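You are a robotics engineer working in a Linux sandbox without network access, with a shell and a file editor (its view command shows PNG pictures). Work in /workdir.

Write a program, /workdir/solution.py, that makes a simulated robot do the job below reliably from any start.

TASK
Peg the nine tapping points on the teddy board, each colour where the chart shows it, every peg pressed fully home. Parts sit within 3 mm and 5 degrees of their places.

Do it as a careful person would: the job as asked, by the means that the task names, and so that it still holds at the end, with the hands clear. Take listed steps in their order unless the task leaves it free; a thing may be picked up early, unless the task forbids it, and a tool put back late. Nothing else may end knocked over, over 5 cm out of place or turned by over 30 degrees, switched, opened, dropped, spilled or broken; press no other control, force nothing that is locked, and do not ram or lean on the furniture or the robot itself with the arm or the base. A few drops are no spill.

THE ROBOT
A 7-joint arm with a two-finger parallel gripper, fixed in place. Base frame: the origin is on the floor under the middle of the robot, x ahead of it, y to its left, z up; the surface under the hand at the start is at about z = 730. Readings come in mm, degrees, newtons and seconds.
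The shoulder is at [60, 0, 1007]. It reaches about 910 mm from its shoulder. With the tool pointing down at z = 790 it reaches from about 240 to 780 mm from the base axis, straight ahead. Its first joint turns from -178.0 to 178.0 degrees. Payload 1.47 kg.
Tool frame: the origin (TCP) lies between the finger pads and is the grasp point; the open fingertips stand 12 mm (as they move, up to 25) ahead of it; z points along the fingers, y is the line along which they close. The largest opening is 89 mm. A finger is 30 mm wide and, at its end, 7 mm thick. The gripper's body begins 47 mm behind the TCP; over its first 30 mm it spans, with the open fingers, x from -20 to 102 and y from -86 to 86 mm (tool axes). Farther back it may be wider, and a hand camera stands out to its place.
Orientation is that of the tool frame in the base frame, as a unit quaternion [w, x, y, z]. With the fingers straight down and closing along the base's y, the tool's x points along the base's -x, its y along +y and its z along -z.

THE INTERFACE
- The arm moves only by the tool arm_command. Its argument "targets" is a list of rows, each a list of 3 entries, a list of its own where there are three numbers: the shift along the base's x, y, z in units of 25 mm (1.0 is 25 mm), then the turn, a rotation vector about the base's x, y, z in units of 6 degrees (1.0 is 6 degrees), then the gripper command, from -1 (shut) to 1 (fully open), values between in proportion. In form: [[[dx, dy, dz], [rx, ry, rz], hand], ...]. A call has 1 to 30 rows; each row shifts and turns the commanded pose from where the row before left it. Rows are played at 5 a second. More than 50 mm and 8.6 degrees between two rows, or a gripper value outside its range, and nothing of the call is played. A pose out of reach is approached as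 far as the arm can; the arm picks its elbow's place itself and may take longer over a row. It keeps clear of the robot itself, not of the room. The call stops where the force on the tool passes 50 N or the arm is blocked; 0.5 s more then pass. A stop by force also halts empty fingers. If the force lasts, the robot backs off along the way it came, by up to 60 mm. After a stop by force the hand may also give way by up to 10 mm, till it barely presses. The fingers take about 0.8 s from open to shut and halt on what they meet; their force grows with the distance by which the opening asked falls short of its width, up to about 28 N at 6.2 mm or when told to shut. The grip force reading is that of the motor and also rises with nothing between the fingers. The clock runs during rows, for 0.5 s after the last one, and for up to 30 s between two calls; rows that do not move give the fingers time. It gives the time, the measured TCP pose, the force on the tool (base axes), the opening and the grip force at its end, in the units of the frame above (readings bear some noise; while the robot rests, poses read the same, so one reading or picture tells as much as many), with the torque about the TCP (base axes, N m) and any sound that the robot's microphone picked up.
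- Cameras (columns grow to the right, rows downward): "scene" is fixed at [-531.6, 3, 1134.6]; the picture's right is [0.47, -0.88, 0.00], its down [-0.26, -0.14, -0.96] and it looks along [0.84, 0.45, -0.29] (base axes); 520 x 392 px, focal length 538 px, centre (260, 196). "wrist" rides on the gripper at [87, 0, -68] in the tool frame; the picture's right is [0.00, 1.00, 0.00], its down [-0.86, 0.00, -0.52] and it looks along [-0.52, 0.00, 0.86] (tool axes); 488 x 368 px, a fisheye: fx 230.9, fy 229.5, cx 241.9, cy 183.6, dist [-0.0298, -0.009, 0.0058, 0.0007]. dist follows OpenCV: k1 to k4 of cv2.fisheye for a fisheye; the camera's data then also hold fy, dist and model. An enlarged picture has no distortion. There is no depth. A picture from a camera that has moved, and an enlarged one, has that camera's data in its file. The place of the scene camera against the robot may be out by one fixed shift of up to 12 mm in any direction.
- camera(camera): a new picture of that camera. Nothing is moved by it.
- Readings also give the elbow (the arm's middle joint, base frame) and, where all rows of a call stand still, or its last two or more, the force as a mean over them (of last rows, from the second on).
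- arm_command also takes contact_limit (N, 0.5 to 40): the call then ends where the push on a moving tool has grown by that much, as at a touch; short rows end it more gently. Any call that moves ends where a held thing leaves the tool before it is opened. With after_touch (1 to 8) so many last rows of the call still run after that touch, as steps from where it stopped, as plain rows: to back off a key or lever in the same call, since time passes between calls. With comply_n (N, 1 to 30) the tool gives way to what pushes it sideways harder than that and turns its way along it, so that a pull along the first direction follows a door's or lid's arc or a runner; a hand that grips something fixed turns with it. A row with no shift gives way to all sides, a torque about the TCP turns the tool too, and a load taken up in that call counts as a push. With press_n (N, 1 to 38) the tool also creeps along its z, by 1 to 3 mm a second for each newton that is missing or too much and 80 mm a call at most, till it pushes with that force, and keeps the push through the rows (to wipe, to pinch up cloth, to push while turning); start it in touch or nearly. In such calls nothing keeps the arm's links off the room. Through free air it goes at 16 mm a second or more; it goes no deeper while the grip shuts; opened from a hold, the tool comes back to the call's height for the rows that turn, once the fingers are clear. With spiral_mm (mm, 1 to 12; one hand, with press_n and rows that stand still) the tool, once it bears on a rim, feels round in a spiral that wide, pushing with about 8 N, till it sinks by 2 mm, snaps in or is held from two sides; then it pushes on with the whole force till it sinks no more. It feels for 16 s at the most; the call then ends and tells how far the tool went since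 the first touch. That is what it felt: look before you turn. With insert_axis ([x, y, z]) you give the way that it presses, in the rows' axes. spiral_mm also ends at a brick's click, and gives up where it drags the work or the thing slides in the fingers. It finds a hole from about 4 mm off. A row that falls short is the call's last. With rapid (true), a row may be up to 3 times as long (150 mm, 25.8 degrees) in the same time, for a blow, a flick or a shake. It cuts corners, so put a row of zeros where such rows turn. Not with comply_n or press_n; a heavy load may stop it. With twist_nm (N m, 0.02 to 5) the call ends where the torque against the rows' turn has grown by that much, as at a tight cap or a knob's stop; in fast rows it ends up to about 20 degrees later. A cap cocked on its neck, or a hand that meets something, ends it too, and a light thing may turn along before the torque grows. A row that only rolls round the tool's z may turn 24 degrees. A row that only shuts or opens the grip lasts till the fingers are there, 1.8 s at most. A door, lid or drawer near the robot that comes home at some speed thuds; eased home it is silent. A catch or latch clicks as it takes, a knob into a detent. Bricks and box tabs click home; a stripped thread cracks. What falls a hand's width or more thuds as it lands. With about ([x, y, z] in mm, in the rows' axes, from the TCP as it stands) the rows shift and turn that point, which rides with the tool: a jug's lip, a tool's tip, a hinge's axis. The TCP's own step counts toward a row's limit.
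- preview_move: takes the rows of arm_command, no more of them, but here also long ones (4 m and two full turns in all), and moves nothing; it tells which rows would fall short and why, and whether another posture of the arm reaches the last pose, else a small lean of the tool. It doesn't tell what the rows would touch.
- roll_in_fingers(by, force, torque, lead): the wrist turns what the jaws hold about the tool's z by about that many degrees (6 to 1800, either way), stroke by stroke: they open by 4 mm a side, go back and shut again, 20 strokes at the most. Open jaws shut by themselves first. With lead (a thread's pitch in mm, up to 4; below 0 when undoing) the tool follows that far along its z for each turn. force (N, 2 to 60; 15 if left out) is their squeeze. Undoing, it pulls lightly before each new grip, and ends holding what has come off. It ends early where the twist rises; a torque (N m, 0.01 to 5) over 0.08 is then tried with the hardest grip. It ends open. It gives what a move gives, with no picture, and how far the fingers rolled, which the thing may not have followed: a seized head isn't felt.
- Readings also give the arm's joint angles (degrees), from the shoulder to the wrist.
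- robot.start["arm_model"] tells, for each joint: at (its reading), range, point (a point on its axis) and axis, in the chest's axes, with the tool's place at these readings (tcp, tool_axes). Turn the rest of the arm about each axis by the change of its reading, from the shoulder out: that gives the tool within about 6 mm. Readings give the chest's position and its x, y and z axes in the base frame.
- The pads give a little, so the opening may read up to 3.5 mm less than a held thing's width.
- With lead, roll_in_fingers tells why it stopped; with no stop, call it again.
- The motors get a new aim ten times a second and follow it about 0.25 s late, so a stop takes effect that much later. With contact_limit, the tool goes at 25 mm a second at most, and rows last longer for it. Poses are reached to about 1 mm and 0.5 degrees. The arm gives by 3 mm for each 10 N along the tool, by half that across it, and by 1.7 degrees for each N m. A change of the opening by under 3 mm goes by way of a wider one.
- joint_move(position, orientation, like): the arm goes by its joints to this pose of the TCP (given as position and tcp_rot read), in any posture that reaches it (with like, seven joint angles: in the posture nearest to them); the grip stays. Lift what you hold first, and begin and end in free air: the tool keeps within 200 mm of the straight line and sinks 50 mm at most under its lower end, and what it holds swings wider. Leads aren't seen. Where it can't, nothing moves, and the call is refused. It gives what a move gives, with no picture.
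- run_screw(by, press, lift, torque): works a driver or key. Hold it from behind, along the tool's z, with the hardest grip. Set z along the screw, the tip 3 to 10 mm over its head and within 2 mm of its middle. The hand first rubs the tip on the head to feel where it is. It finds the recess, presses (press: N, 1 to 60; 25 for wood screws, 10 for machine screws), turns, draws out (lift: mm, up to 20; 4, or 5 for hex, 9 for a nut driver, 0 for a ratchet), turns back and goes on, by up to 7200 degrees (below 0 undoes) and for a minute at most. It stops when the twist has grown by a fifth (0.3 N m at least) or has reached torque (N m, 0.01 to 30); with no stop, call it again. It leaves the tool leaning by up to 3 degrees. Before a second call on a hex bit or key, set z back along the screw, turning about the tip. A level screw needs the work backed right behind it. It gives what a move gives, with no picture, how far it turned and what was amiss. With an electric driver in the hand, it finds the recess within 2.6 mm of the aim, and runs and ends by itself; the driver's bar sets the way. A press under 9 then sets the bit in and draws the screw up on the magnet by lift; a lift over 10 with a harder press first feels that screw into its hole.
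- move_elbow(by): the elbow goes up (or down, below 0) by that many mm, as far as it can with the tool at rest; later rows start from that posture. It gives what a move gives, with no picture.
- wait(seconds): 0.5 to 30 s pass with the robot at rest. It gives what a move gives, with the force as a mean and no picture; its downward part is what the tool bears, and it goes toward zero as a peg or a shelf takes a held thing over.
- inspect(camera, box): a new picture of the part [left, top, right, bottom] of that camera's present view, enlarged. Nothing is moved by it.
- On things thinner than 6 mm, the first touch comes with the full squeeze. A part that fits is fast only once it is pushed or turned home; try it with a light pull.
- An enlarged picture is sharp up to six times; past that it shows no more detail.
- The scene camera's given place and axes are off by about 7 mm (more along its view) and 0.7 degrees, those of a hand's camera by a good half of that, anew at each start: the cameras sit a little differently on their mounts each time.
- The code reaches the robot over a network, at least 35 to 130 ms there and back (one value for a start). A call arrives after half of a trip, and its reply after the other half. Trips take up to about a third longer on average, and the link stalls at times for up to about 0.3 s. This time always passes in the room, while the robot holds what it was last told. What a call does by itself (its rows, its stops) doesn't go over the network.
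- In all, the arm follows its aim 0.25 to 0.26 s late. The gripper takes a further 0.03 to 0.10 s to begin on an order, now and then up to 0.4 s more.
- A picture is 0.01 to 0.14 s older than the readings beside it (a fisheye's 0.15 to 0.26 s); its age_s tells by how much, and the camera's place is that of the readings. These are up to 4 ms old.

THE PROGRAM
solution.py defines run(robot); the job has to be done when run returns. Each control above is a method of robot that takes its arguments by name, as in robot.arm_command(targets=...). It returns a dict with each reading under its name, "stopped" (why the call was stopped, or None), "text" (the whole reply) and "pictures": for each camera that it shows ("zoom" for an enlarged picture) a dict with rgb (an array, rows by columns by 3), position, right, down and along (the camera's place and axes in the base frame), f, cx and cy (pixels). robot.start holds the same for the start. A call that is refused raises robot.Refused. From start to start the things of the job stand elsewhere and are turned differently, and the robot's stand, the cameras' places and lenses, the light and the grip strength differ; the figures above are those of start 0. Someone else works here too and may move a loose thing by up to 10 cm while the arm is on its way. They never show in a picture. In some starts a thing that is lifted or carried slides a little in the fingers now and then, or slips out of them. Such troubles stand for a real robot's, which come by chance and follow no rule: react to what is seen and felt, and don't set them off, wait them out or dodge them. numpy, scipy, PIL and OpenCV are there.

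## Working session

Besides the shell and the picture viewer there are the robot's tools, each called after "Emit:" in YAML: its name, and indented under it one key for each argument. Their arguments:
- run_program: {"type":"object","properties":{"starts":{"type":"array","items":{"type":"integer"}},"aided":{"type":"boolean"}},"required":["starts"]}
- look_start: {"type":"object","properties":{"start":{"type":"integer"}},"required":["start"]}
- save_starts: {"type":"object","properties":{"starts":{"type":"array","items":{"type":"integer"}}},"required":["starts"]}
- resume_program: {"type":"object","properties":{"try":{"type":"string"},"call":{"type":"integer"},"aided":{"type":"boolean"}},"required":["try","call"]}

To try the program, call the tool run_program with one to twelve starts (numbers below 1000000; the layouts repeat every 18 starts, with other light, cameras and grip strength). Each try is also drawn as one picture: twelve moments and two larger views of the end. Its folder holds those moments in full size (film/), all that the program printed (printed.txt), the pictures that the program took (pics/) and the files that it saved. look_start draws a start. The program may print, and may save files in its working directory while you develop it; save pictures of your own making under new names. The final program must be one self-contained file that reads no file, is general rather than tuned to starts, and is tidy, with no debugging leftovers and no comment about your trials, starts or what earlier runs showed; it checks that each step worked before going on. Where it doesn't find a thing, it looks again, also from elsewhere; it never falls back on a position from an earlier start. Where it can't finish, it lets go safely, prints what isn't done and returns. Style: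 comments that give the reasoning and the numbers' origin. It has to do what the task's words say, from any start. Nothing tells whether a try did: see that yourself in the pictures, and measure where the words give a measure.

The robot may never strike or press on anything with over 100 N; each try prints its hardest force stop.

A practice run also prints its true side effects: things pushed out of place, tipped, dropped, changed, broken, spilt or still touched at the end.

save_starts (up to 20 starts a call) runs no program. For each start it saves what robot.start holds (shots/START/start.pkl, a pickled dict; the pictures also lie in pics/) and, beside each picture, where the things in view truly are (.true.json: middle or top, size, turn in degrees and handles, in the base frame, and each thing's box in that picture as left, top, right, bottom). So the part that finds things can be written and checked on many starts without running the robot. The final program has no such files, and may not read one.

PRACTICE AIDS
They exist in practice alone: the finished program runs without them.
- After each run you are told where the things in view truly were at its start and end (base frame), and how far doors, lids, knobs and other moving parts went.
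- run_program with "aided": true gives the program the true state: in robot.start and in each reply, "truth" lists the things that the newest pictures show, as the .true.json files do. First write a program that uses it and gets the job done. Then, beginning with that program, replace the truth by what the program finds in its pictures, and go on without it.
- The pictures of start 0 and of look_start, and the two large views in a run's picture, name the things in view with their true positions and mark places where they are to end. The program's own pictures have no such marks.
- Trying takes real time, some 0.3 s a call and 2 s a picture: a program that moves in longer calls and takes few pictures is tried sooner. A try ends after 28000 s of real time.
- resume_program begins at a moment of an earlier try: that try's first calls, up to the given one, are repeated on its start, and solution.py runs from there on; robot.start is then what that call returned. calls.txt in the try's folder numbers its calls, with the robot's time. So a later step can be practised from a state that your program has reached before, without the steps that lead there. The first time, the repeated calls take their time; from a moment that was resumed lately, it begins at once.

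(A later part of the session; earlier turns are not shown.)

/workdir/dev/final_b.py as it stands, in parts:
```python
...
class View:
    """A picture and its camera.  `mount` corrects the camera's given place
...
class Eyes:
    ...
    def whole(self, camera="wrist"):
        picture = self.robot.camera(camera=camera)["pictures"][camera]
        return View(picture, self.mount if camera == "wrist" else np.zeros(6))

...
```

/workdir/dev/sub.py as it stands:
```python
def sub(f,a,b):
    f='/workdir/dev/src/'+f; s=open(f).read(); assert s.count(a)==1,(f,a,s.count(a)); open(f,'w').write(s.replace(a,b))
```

Emit:
run_program:
  starts: [309,310,311,312,313,314,315,316,317]

```text
start 309: the program ran to its end; ended at 594 s after 353 calls; force stops 0; side effects: none; picture: runs/031_start309/film.png
truly, at the start (base frame, mm): teddy board middle [250.0, 460.0, 743.0], turned 0.0 degrees; red peg middle [494.0, 407.0, 748.0], turned -136.0 degrees; orange peg middle [50.0, 316.0, 748.0], turned 169.0 degrees; yellow peg middle [471.0, 374.0, 739.0], turned 85.0 degrees; green peg middle [103.0, 623.0, 748.0], turned 142.0 degrees; blue peg middle [115.0, 429.0, 748.0], turned -103.0 degrees; purple peg middle [491.0, 640.0, 748.0], turned 26.0 degrees; pink peg middle [497.0, 491.0, 748.0], turned 37.0 degrees; white peg middle [24.0, 409.0, 748.0], turned 69.0 degrees; black peg middle [25.0, 540.0, 748.0], turned 137.0 degrees; peg strip middle [78.0, 480.0, 740.0], turned 0.0 degrees; points chart middle [244.0, 780.0, 863.0], turned 5.0 degrees; peg strip middle [409.0, 489.0, 740.0], turned -1.0 degrees
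truly, at the end (base frame, mm): teddy board middle [250.0, 460.0, 743.0], turned 0.0 degrees; red peg middle [163.0, 410.0, 761.0], turned -136.0 degrees; orange peg middle [250.0, 572.0, 761.0], turned 168.0 degrees; yellow peg middle [225.0, 543.0, 761.0], turned -19.0 degrees; green peg middle [307.0, 522.0, 761.0], turned 134.0 degrees; blue peg middle [213.0, 499.0, 761.0], turned -108.0 degrees; purple peg middle [250.0, 485.0, 761.0], turned 12.0 degrees; pink peg middle [250.0, 449.0, 761.0], turned 31.0 degrees; white peg middle [217.0, 420.0, 761.0], turned 64.0 degrees; black peg middle [297.0, 386.0, 761.0], turned 107.0 degrees; peg strip middle [78.0, 480.0, 740.0], turned 0.0 degrees; peg strip middle [409.0, 489.0, 740.0], turned -1.0 degrees; points chart middle [244.0, 780.0, 863.0], turned 5.0 degrees; flashcards middle [565.0, 395.0, 738.0], turned 6.0 degrees; pocket pad middle [570.0, 500.0, 739.0], turned -180.0 degrees; balm tin middle [575.0, 585.0, 739.0], turned 0.0 degrees
truly, parts that move: mailer left inner wall turns from 90 (shut) to 0 (open) degrees: 0 at the start, 0 to 0 on the way, 0 at the end; mailer left wall top turns from 90 (shut) to 0 (open) degrees: 0 at the start, 0 to 0 on the way, 0 at the end; mailer left outer wall turns from 90 (shut) to 0 (open) degrees: 0 at the start, 0 to 0 on the way, 0 at the end; mailer left lid wing turns from 90 (shut) to 0 (open) degrees: 0 at the start, 0 to 0 on the way, 0 at the end
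all nine pegs are home

start 310: the program ran to its end; ended at 478 s after 304 calls; force stops 0; side effects: none; picture: runs/031_start310/film.png
truly, at the start (base frame, mm): teddy board middle [460.0, 250.0, 743.0], turned -90.0 degrees; red peg middle [407.0, 17.0, 748.0], turned 110.0 degrees; orange peg middle [305.0, 406.0, 748.0], turned 0.0 degrees; yellow peg middle [609.0, -9.0, 748.0], turned 175.0 degrees; green peg middle [570.0, 422.0, 754.0], turned 90.0 degrees; blue peg middle [439.0, 385.0, 748.0], turned -5.0 degrees; purple peg middle [559.0, 21.0, 748.0], turned -67.0 degrees; pink peg middle [462.0, -8.0, 748.0], turned 176.0 degrees; white peg middle [463.0, 473.0, 748.0], turned -131.0 degrees; black peg middle [653.0, 418.0, 748.0], turned 128.0 degrees; peg strip middle [480.0, 422.0, 740.0], turned -90.0 degrees; peg strip middle [480.0, 78.0, 740.0], turned -90.0 degrees
truly, at the end (base frame, mm): teddy board middle [460.0, 250.0, 743.0], turned -90.0 degrees; red peg middle [410.0, 337.0, 761.0], turned 109.0 degrees; orange peg middle [572.0, 250.0, 761.0], turned -8.0 degrees; yellow peg middle [543.0, 275.0, 761.0], turned 129.0 degrees; green peg middle [522.0, 193.0, 761.0], turned 85.0 degrees; blue peg middle [499.0, 287.0, 761.0], turned 7.0 degrees; purple peg middle [485.0, 250.0, 761.0], turned -114.0 degrees; pink peg middle [449.0, 250.0, 761.0], turned 161.0 degrees; white peg middle [420.0, 283.0, 761.0], turned -86.0 degrees; black peg middle [386.0, 203.0, 761.0], turned 158.0 degrees; peg strip middle [480.0, 78.0, 740.0], turned -90.0 degrees; peg strip middle [480.0, 423.0, 740.0], turned -90.0 degrees; flashcards middle [395.0, -65.0, 738.0], turned -84.0 degrees; pocket pad middle [500.0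, -70.0, 739.0], turned 90.0 degrees; balm tin middle [585.0, -75.0, 739.0], turned -90.0 degrees; points chart middle [781.0, 162.0, 863.0], turned -97.0 degrees
truly, parts that move: mailer left inner wall turns from 90 (shut) to 0 (open) degrees: 0 at the start, 0 to 0 on the way, 0 at the end; mailer left wall top turns from 90 (shut) to 0 (open) degrees: 0 at the start, 0 to 0 on the way, 0 at the end; mailer left lid wing turns from 90 (shut) to 0 (open) degrees: 0 at the start, 0 to 0 on the way, 0 at the end; mailer left back ear turns from 90 (shut) to 0 (open) degrees: 0 at the start, 0 to 0 on the way, 0 at the end; mailer left outer wall turns from 90 (shut) to 0 (open) degrees: 0 at the start, 0 to 0 on the way, 0 at the end; mailer left front ear turns from 90 (shut) to 0 (open) degrees: -0 at the start, -0 to -0 on the way, -0 at the end
purple: stopped on the way: stopped in row 15: the held thing left the tool; the commanded pose is now the measured one
all nine pegs are home

start 311: the program ran to its end; ended at 596 s after 370 calls; force stops 0; side effects: none; picture: runs/031_start311/film.png
truly, at the start (base frame, mm): teddy board middle [250.0, 460.0, 743.0], turned 0.0 degrees; red peg middle [499.0, 564.0, 748.0], turned 80.0 degrees; orange peg middle [98.0, 332.0, 748.0], turned 91.0 degrees; yellow peg middle [483.0, 624.0, 748.0], turned 32.0 degrees; green peg middle [38.0, 485.0, 748.0], turned -68.0 degrees; blue peg middle [106.0, 415.0, 753.0], turned -84.0 degrees; purple peg middle [401.0, 622.0, 748.0], turned 21.0 degrees; pink peg middle [503.0, 472.0, 748.0], turned 134.0 degrees; white peg middle [96.0, 293.0, 748.0], turned 165.0 degrees; black peg middle [50.0, 631.0, 748.0], turned -23.0 degrees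; flashcards middle [565.0, 395.0, 738.0], turned 6.0 degrees; peg strip middle [422.0, 480.0, 740.0], turned 0.0 degrees; pocket pad middle [570.0, 500.0, 739.0], turned 180.0 degrees; mailer left inner wall middle [671.0, 413.0, 731.0], turned to 0.0 degrees (shut 90.0, open 0.0); mailer left wall top middle [705.0, 413.0, 731.0], turned to 0.0 degrees (shut 90.0, open 0.0); mailer left front ear middle [748.0, 321.0, 731.0], turned to -0.0 degrees (shut 90.0, open 0.0)
truly, at the end (base frame, mm): teddy board middle [250.0, 460.0, 743.0], turned 0.0 degrees; red peg middle [163.0, 410.0, 761.0], turned 121.0 degrees; orange peg middle [250.0, 572.0, 761.0], turned 90.0 degrees; yellow peg middle [225.0, 543.0, 761.0], turned -49.0 degrees; green peg middle [307.0, 522.0, 761.0], turned -79.0 degrees; blue peg middle [213.0, 499.0, 761.0], turned -80.0 degrees; purple peg middle [250.0, 485.0, 761.0], turned 0.0 degrees; pink peg middle [250.0, 449.0, 761.0], turned 133.0 degrees; white peg middle [217.0, 420.0, 761.0], turned 170.0 degrees; black peg middle [297.0, 386.0, 761.0], turned -22.0 degrees; peg strip middle [78.0, 480.0, 740.0], turned 0.0 degrees; peg strip middle [422.0, 480.0, 740.0], turned 0.0 degrees; flashcards middle [565.0, 395.0, 738.0], turned 6.0 degrees; pocket pad middle [570.0, 500.0, 739.0], turned 180.0 degrees; points chart middle [326.0, 781.0, 863.0], turned 10.0 degrees
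truly, parts that move: mailer left inner wall turns from 90 (shut) to 0 (open) degrees: 0 at the start, 0 to 0 on the way, 0 at the end; mailer left wall top turns from 90 (shut) to 0 (open) degrees: 0 at the start, 0 to 0 on the way, 0 at the end; mailer left front ear turns from 90 (shut) to 0 (open) degrees: -0 at the start, -0 to -0 on the way, -0 at the end; mailer left lid wing turns from 90 (shut) to 0 (open) degrees: 0 at the start, 0 to 0 on the way, 0 at the end
red: stopped on the way: stopped in row 11: the held thing left the tool; the commanded pose is now the measured one
all nine pegs are home

start 312: the program ran to its end; ended at 530 s after 318 calls; force stops 0; side effects: none; picture: runs/031_start312/film.png
truly, at the start (base frame, mm): teddy board middle [350.0, 510.0, 743.0], turned 0.0 degrees; red peg middle [611.0, 558.0, 748.0], turned -70.0 degrees; orange peg middle [123.0, 556.0, 748.0], turned -5.0 degrees; yellow peg middle [581.0, 435.0, 748.0], turned -129.0 degrees; green peg middle [234.0, 700.0, 748.0], turned -174.0 degrees; blue peg middle [125.0, 436.0, 748.0], turned 40.0 degrees; purple peg middle [586.0, 629.0, 748.0], turned 85.0 degrees; pink peg middle [491.0, 508.0, 748.0], turned -154.0 degrees; white peg middle [137.0, 514.0, 748.0], turned 91.0 degrees; black peg middle [208.0, 379.0, 748.0], turned 41.0 degrees; flashcards middle [665.0, 445.0, 738.0], turned 6.0 degrees; peg strip middle [522.0, 530.0, 740.0], turned 0.0 degrees
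truly, at the end (base frame, mm): teddy board middle [350.0, 510.0, 743.0], turned 0.0 degrees; red peg middle [263.0, 460.0, 761.0], turned -77.0 degrees; orange peg middle [350.0, 622.0, 761.0], turned 42.0 degrees; yellow peg middle [325.0, 593.0, 761.0], turned -139.0 degrees; green peg middle [407.0, 572.0, 761.0], turned 167.0 degrees; blue peg middle [313.0, 549.0, 761.0], turned 39.0 degrees; purple peg middle [350.0, 535.0, 761.0], turned -161.0 degrees; pink peg middle [350.0, 499.0, 761.0], turned -159.0 degrees; white peg middle [317.0, 470.0, 761.0], turned 83.0 degrees; black peg middle [397.0, 436.0, 761.0], turned 42.0 degrees; peg strip middle [178.0, 530.0, 740.0], turned 0.0 degrees; points chart middle [352.0, 835.0, 863.0], turned -1.0 degrees; peg strip middle [522.0, 530.0, 740.0], turned 0.0 degrees
truly, parts that move: mailer left inner wall turns from 90 (shut) to 0 (open) degrees: 0 at the start, 0 to 0 on the way, 0 at the end; mailer left wall top turns from 90 (shut) to 0 (open) degrees: 0 at the start, 0 to 0 on the way, 0 at the end; mailer left front ear turns from 90 (shut) to 0 (open) degrees: -0 at the start, -0 to -0 on the way, -0 at the end; mailer left back ear turns from 90 (shut) to 0 (open) degrees: 0 at the start, 0 to 0 on the way, 0 at the end
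all nine pegs are home

start 313: the program ran to its end; ended at 640 s after 381 calls; force stops 0; side effects: none; picture: runs/031_start313/film.png
truly, at the start (base frame, mm): teddy board middle [502.0, 361.0, 743.0], turned -45.0 degrees; red peg middle [501.0, 119.0, 748.0], turned 174.0 degrees; orange peg middle [465.0, 523.0, 748.0], turned 121.0 degrees; yellow peg middle [772.0, 306.0, 748.0], turned -11.0 degrees; green peg middle [261.0, 344.0, 748.0], turned -179.0 degrees; blue peg middle [498.0, 581.0, 748.0], turned -55.0 degrees; purple peg middle [552.0, 132.0, 748.0], turned 54.0 degrees; pink peg middle [717.0, 241.0, 748.0], turned -12.0 degrees; white peg middle [386.0, 565.0, 748.0], turned -84.0 degrees; black peg middle [321.0, 290.0, 748.0], turned 84.0 degrees; peg strip middle [395.0, 496.0, 740.0], turned -45.0 degrees
truly, at the end (base frame, mm): teddy board middle [502.0, 361.0, 743.0], turned -45.0 degrees; red peg middle [405.0, 387.0, 761.0], turned 174.0 degrees; orange peg middle [581.0, 440.0, 761.0], turned 100.0 degrees; yellow peg middle [543.0, 437.0, 761.0], turned -93.0 degrees; green peg middle [586.0, 364.0, 761.0], turned -173.0 degrees; blue peg middle [503.0, 414.0, 761.0], turned -56.0 degrees; purple peg middle [520.0, 378.0, 761.0], turned 93.0 degrees; pink peg middle [494.0, 353.0, 761.0], turned -40.0 degrees; white peg middle [450.0, 356.0, 761.0], turned -90.0 degrees; black peg middle [483.0, 275.0, 761.0], turned 86.0 degrees; peg strip middle [638.0, 253.0, 740.0], turned -45.0 degrees; peg strip middle [395.0, 496.0, 740.0], turned -45.0 degrees; points chart middle [753.0, 562.0, 863.0], turned -51.0 degrees; pocket pad middle [757.0, 163.0, 739.0], turned 135.0 degrees; flashcards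 middle [679.0, 92.0, 738.0], turned -39.0 degrees; balm tin middle [820.0, 219.0, 739.0], turned -45.0 degrees
truly, parts that move: mailer left inner wall turns from 90 (shut) to 0 (open) degrees: 0 at the start, 0 to 0 on the way, 0 at the end; mailer left wall top turns from 90 (shut) to 0 (open) degrees: 0 at the start, 0 to 0 on the way, 0 at the end; mailer left front ear turns from 90 (shut) to 0 (open) degrees: -0 at the start, -0 to -0 on the way, -0 at the end
red: stopped on the way: stopped in row 8: the held thing left the tool; the commanded pose is now the measured one
all nine pegs are home

start 314: the program ran to its end; ended at 548 s after 330 calls; force stops 0; side effects: none; picture: runs/031_start314/film.png
truly, at the start (base frame, mm): teddy board middle [300.0, 510.0, 743.0], turned 0.0 degrees; red peg middle [544.0, 589.0, 748.0], turned 164.0 degrees; orange peg middle [125.0, 328.0, 748.0], turned 8.0 degrees; yellow peg middle [529.0, 637.0, 748.0], turned -134.0 degrees; green peg middle [216.0, 689.0, 748.0], turned -122.0 degrees; blue peg middle [163.0, 562.0, 748.0], turned -58.0 degrees; purple peg middle [444.0, 644.0, 753.0], turned 166.0 degrees; pink peg middle [542.0, 513.0, 748.0], turned 87.0 degrees; white peg middle [144.0, 669.0, 748.0], turned -92.0 degrees; black peg middle [89.0, 546.0, 748.0], turned 54.0 degrees; peg strip middle [472.0, 530.0, 740.0], turned 0.0 degrees; flashcards middle [615.0, 445.0, 738.0], turned 6.0 degrees
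truly, at the end (base frame, mm): teddy board middle [300.0, 510.0, 743.0], turned 0.0 degrees; red peg middle [213.0, 460.0, 761.0], turned 150.0 degrees; orange peg middle [300.0, 622.0, 761.0], turned 3.0 degrees; yellow peg middle [275.0, 593.0, 761.0], turned 14.0 degrees; green peg middle [357.0, 572.0, 761.0], turned -143.0 degrees; blue peg middle [263.0, 549.0, 761.0], turned -56.0 degrees; purple peg middle [300.0, 535.0, 761.0], turned -179.0 degrees; pink peg middle [300.0, 499.0, 761.0], turned 99.0 degrees; white peg middle [267.0, 470.0, 761.0], turned -88.0 degrees; black peg middle [347.0, 436.0, 761.0], turned 37.0 degrees; peg strip middle [128.0, 530.0, 740.0], turned 0.0 degrees; peg strip middle [473.0, 530.0, 740.0], turned 0.0 degrees; points chart middle [298.0, 839.0, 863.0], turned -7.0 degrees; flashcards middle [615.0, 445.0, 738.0], turned 6.0 degrees; pocket pad middle [620.0, 550.0, 739.0], turned 180.0 degrees; balm tin middle [625.0, 635.0, 739.0], turned 0.0 degrees
truly, parts that move: mailer left inner wall turns from 90 (shut) to 0 (open) degrees: 0 at the start, 0 to 0 on the way, 0 at the end; mailer left wall top turns from 90 (shut) to 0 (open) degrees: 0 at the start, 0 to 0 on the way, 0 at the end; mailer left front ear turns from 90 (shut) to 0 (open) degrees: -0 at the start, -0 to -0 on the way, -0 at the end; mailer left lid wing turns from 90 (shut) to 0 (open) degrees: 0 at the start, 0 to 0 on the way, 0 at the end; mailer left back ear turns from 90 (shut) to 0 (open) degrees: 0 at the start, 0 to 0 on the way, 0 at the end
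all nine pegs are home

start 315: the program ran to its end; ended at 565 s after 361 calls; force stops 0; side effects: none; picture: runs/031_start315/film.png
truly, at the start (base frame, mm): teddy board middle [350.0, 460.0, 743.0], turned 0.0 degrees; red peg middle [456.0, 638.0, 748.0], turned 59.0 degrees; orange peg middle [128.0, 525.0, 748.0], turned 13.0 degrees; yellow peg middle [602.0, 413.0, 748.0], turned 18.0 degrees; green peg middle [120.0, 453.0, 748.0], turned 96.0 degrees; blue peg middle [205.0, 294.0, 748.0], turned -136.0 degrees; purple peg middle [598.0, 337.0, 748.0], turned -46.0 degrees; pink peg middle [583.0, 496.0, 748.0], turned -158.0 degrees; white peg middle [135.0, 289.0, 748.0], turned -87.0 degrees; black peg middle [247.0, 637.0, 748.0], turned -127.0 degrees
truly, at the end (base frame, mm): teddy board middle [350.0, 460.0, 743.0], turned 0.0 degrees; red peg middle [263.0, 410.0, 761.0], turned 35.0 degrees; orange peg middle [350.0, 572.0, 761.0], turned 13.0 degrees; yellow peg middle [326.0, 543.0, 761.0], turned 13.0 degrees; green peg middle [407.0, 522.0, 761.0], turned 102.0 degrees; blue peg middle [314.0, 499.0, 761.0], turned -139.0 degrees; purple peg middle [351.0, 485.0, 761.0], turned -45.0 degrees; pink peg middle [350.0, 449.0, 761.0], turned -143.0 degrees; white peg middle [317.0, 420.0, 761.0], turned -89.0 degrees; black peg middle [397.0, 386.0, 761.0], turned -132.0 degrees; peg strip middle [178.0, 480.0, 740.0], turned 0.0 degrees; peg strip middle [522.0, 480.0, 740.0], turned 0.0 degrees; flashcards middle [665.0, 395.0, 738.0], turned 6.0 degrees; pocket pad middle [670.0, 500.0, 739.0], turned 180.0 degrees; points chart middle [363.0, 798.0, 863.0], turned 7.0 degrees
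truly, parts that move: mailer left inner wall turns from 90 (shut) to 0 (open) degrees: 0 at the start, 0 to 0 on the way, 0 at the end; mailer left outer wall turns from 90 (shut) to 0 (open) degrees: 0 at the start, 0 to 0 on the way, 0 at the end; mailer left front ear turns from 90 (shut) to 0 (open) degrees: -0 at the start, -0 to -0 on the way, -0 at the end; mailer left wall top turns from 90 (shut) to 0 (open) degrees: 0 at the start, 0 to 0 on the way, 0 at the end; mailer left back ear turns from 90 (shut) to 0 (open) degrees: 0 at the start, 0 to 0 on the way, 0 at the end
all nine pegs are home

start 316: the program ran to its end; ended at 459 s after 298 calls; force stops 0; side effects: none; picture: runs/031_start316/film.png
truly, at the start (base frame, mm): teddy board middle [410.0, -450.0, 743.0], turned -90.0 degrees; red peg middle [453.0, -687.0, 748.0], turned 19.0 degrees; orange peg middle [414.0, -258.0, 754.0], turned 56.0 degrees; yellow peg middle [380.0, -587.0, 748.0], turned 88.0 degrees; green peg middle [508.0, -311.0, 748.0], turned -102.0 degrees; blue peg middle [237.0, -300.0, 748.0], turned -166.0 degrees; purple peg middle [346.0, -588.0, 748.0], turned 107.0 degrees; pink peg middle [280.0, -626.0, 748.0], turned 6.0 degrees; white peg middle [332.0, -301.0, 748.0], turned -61.0 degrees; black peg middle [253.0, -232.0, 748.0], turned -30.0 degrees
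truly, at the end (base frame, mm): teddy board middle [410.0, -450.0, 743.0], turned -90.0 degrees; red peg middle [360.0, -363.0, 761.0], turned -3.0 degrees; orange peg middle [522.0, -450.0, 761.0], turned 58.0 degrees; yellow peg middle [493.0, -425.0, 761.0], turned 75.0 degrees; green peg middle [472.0, -507.0, 761.0], turned -102.0 degrees; blue peg middle [449.0, -413.0, 761.0], turned -162.0 degrees; purple peg middle [435.0, -450.0, 761.0], turned 107.0 degrees; pink peg middle [399.0, -450.0, 761.0], turned 9.0 degrees; white peg middle [370.0, -417.0, 761.0], turned -59.0 degrees; black peg middle [336.0, -497.0, 761.0], turned -20.0 degrees; peg strip middle [430.0, -622.0, 740.0], turned -90.0 degrees; peg strip middle [505.0, -259.0, 740.0], turned -91.0 degrees; flashcards middle [345.0, -765.0, 738.0], turned -84.0 degrees; pocket pad middle [450.0, -770.0, 739.0], turned 90.0 degrees
truly, parts that move: mailer left inner wall turns from 90 (shut) to 0 (open) degrees: 0 at the start, 0 to 0 on the way, 0 at the end; mailer left wall top turns from 90 (shut) to 0 (open) degrees: 0 at the start, 0 to 0 on the way, 0 at the end; mailer left front ear turns from 90 (shut) to 0 (open) degrees: -0 at the start, -0 to -0 on the way, -0 at the end
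all nine pegs are home

start 317: the program ran to its end; ended at 641 s after 377 calls; force stops 0; side effects: none; picture: runs/031_start317/film.png
truly, at the start (base frame, mm): teddy board middle [350.0, 560.0, 743.0], turned 0.0 degrees; red peg middle [508.0, 406.0, 748.0], turned -149.0 degrees; orange peg middle [186.0, 402.0, 748.0], turned 160.0 degrees; yellow peg middle [567.0, 509.0, 748.0], turned -132.0 degrees; green peg middle [216.0, 740.0, 748.0], turned 62.0 degrees; blue peg middle [126.0, 644.0, 748.0], turned -139.0 degrees; purple peg middle [575.0, 617.0, 739.0], turned -91.0 degrees; pink peg middle [596.0, 599.0, 748.0], turned -108.0 degrees; white peg middle [126.0, 389.0, 748.0], turned 166.0 degrees; black peg middle [221.0, 542.0, 739.0], turned 90.0 degrees; peg strip middle [517.0, 587.0, 740.0], turned 0.0 degrees; flashcards middle [665.0, 495.0, 738.0], turned 6.0 degrees
truly, at the end (base frame, mm): teddy board middle [350.0, 559.0, 743.0], turned 0.0 degrees; red peg middle [263.0, 509.0, 761.0], turned -141.0 degrees; orange peg middle [350.0, 671.0, 761.0], turned -85.0 degrees; yellow peg middle [325.0, 642.0, 761.0], turned 137.0 degrees; green peg middle [407.0, 621.0, 761.0], turned 25.0 degrees; blue peg middle [313.0, 598.0, 761.0], turned -130.0 degrees; purple peg middle [350.0, 585.0, 761.0], turned -95.0 degrees; pink peg middle [350.0, 548.0, 761.0], turned -48.0 degrees; white peg middle [317.0, 519.0, 761.0], turned 165.0 degrees; black peg middle [397.0, 486.0, 761.0], turned 106.0 degrees; peg strip middle [517.0, 587.0, 740.0], turned 0.0 degrees; peg strip middle [178.0, 580.0, 740.0], turned 0.0 degrees; flashcards middle [665.0, 495.0, 738.0], turned 6.0 degrees; pocket pad middle [670.0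, 600.0, 739.0], turned -180.0 degrees; balm tin middle [675.0, 685.0, 739.0], turned 0.0 degrees; points chart middle [406.0, 889.0, 863.0], turned -5.0 degrees
truly, parts that move: mailer left inner wall turns from 90 (shut) to 0 (open) degrees: 0 at the start, 0 to 0 on the way, 0 at the end; mailer left wall top turns from 90 (shut) to 0 (open) degrees: 0 at the start, 0 to 0 on the way, 0 at the end; mailer left front ear turns from 90 (shut) to 0 (open) degrees: -0 at the start, -0 to -0 on the way, -0 at the end
all nine pegs are home
```

```bash
cd /workdir; cmp solution.py dev/final_b.py && echo "same as final_b"; for d in runs/030_* runs/031_*; do cmp -s solution.py $d/solution.py && s=same || s=DIFFERENT; echo "$d $s | $(tr '\n' ';' < $d/printed.txt | cut -c1-170)"; done; grep -n -E "^(import|from) " solution.py; grep -c -E "open\(|pickle|truth" solution.py; tail -16 solution.py
```

```text
same as final_b
runs/030_start300 same | red: the peg slipped out;red: the peg is no longer where it was;all nine pegs are home;
runs/030_start301 same | all nine pegs are home;
runs/030_start302 same | red: the peg is no longer where it was;all nine pegs are home;
runs/030_start303 same | all nine pegs are home;
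runs/030_start304 same | red: the peg slipped out;all nine pegs are home;
runs/030_start305 same | all nine pegs are home;
runs/030_start306 same | pink: the peg slipped out;all nine pegs are home;
runs/030_start307 same | green: stopped on the way: stopped in row 13: the held thing left the tool; the commanded pose is now the measured one;all nine pegs are home;
runs/030_start308 same | all nine pegs are home;
runs/031_start309 same | all nine pegs are home;
runs/031_start310 same | purple: stopped on the way: stopped in row 15: the held thing left the tool; the commanded pose is now the measured one;all nine pegs are home;
runs/031_start311 same | red: stopped on the way: stopped in row 11: the held thing left the tool; the commanded pose is now the measured one;all nine pegs are home;
runs/031_start312 same | all nine pegs are home;
runs/031_start313 same | red: stopped on the way: stopped in row 8: the held thing left the tool; the commanded pose is now the measured one;all nine pegs are home;
runs/031_start314 same | all nine pegs are home;
runs/031_start315 same | all nine pegs are home;
runs/031_start316 same | all nine pegs are home;
runs/031_start317 same | all nine pegs are home;
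11:from collections import namedtuple
13:import cv2
14:import numpy as np
15:from scipy.optimize import least_squares, linear_sum_assignment, minimize
16:from scipy.spatial.transform import Rotation
0
                print(f"{colour}: {trouble}")
                self.recover(colour)


def run(robot):
    job = Job(robot)
    for _ in range(3):
        try:
            if not job.points or not job.table.pegs:
                job.prepare()
            job.work()
            break
        except (Trouble, robot.Refused) as trouble:
            print(trouble)
    missing = [colour for colour in HUES if colour not in job.home]
    print("not done: " + ", ".join(missing) if missing else "all nine pegs are home")
```

View /workdir/runs/031_start313/film.png

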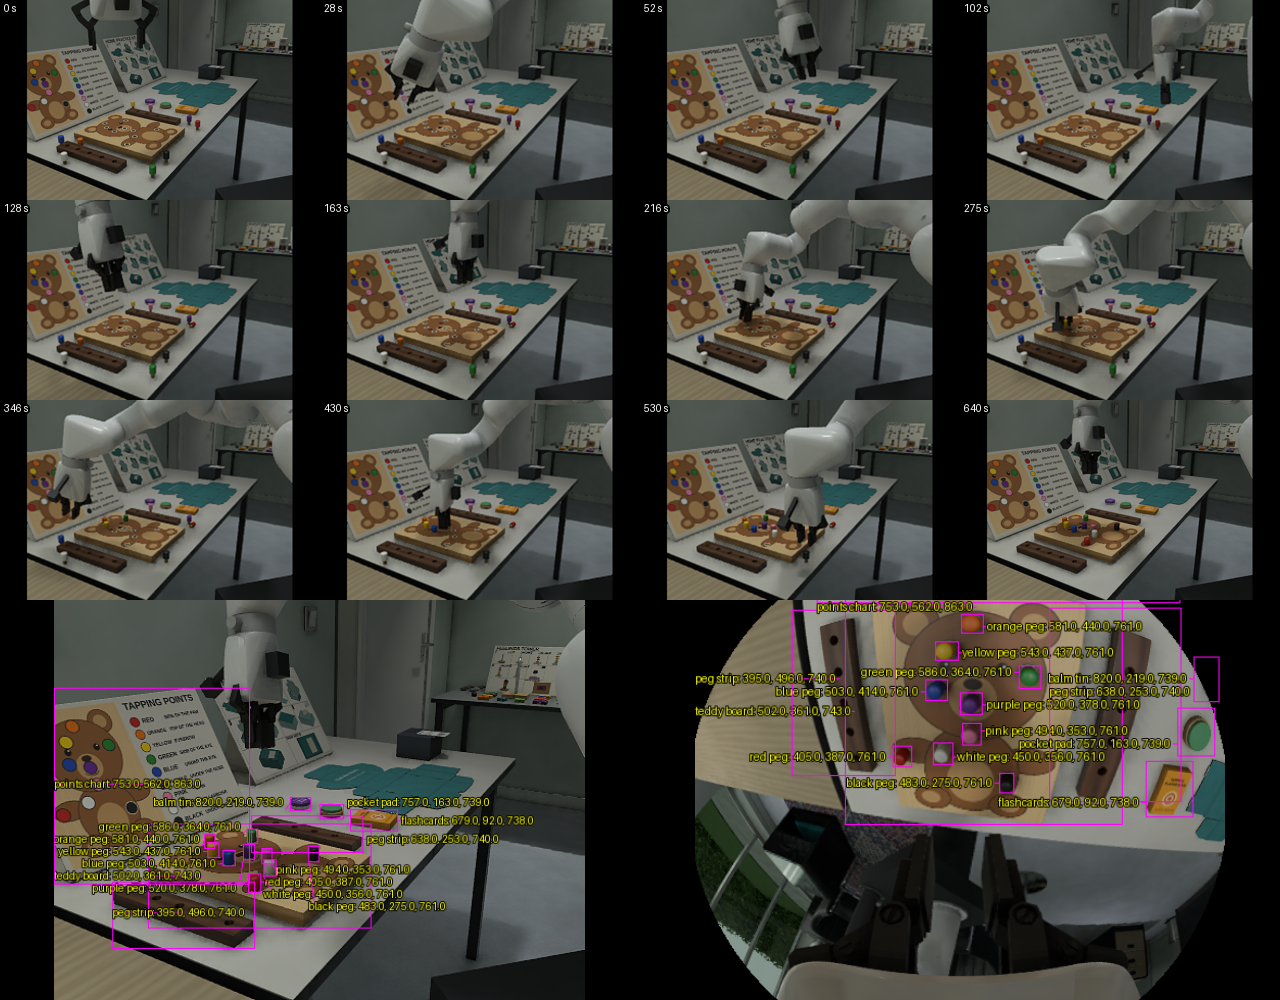

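```bash
cd /workdir; python3 - <<'E'
import ast,re
src=open('solution.py').read(); t=ast.parse(src)
loads={n.id for n in ast.walk(t) if isinstance(n,ast.Name) and isinstance(n.ctx,ast.Load)}
print('imports unused:',[a.asname or a.name for n in ast.walk(t) if isinstance(n,(ast.Import,ast.ImportFrom)) for a in n.names if (a.asname or a.name) not in loads])
for f in ast.walk(t):
    if isinstance(f,ast.FunctionDef):
        st={n.id for n in ast.walk(f) if isinstance(n,ast.Name) and isinstance(n.ctx,ast.Store)}|{a.arg for a in f.args.args}
        ld={n.id for n in ast.walk(f) if isinstance(n,ast.Name) and isinstance(n.ctx,ast.Load)}
        u=st-ld-{'_','self'}
        if u: print('unused in',f.name,u)
attrs_st={n.attr for n in ast.walk(t) if isinstance(n,ast.Attribute) and isinstance(n.ctx,ast.Store)}
attrs_ld={n.attr for n in ast.walk(t) if isinstance(n,ast.Attribute) and isinstance(n.ctx,ast.Load)}
print('attributes never read:',attrs_st-attrs_ld)
print('methods never called:',[f.name for c in t.body if isinstance(c,ast.ClassDef) for f in c.body if isinstance(f,ast.FunctionDef) and f.name not in attrs_ld and not f.name.startswith('__')])
E
grep -n "whole(" solution.py; grep -n "minimize" solution.py
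```

```text
imports unused: ['minimize']
unused in prefer {'tools'}
attributes never read: set()
methods never called: []
560:    def whole(self, camera="wrist"):
1325:            score, origin, yaw = spot_board(self.eyes.whole(), supposed.origin, 350)
15:from scipy.optimize import least_squares, linear_sum_assignment, minimize
```

```bash
cd /workdir; python3 - <<'E'
exec(open('/workdir/dev/sub.py').read())
sub('00_head.py','least_squares, linear_sum_assignment, minimize','least_squares, linear_sum_assignment')
sub('30_camera.py','''    def whole(self, camera="wrist"):
        picture = self.robot.camera(camera=camera)["pictures"][camera]
        return View(picture, self.mount if camera == "wrist" else np.zeros(6))
''','''    def whole(self):
        return View(self.robot.camera(camera="wrist")["pictures"]["wrist"], self.mount)
''')
E
bash dev/build.sh final; cp solution.py dev/final_c.py; diff dev/final_b.py solution.py
```

```text
1736 solution.py
15c15
< from scipy.optimize import least_squares, linear_sum_assignment, minimize
---
> from scipy.optimize import least_squares, linear_sum_assignment
560,562c560,561
<     def whole(self, camera="wrist"):
<         picture = self.robot.camera(camera=camera)["pictures"][camera]
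<         return View(picture, self.mount if camera == "wrist" else np.zeros(6))
---
>     def whole(self):
>         return View(self.robot.camera(camera="wrist")["pictures"]["wrist"], self.mount)
```

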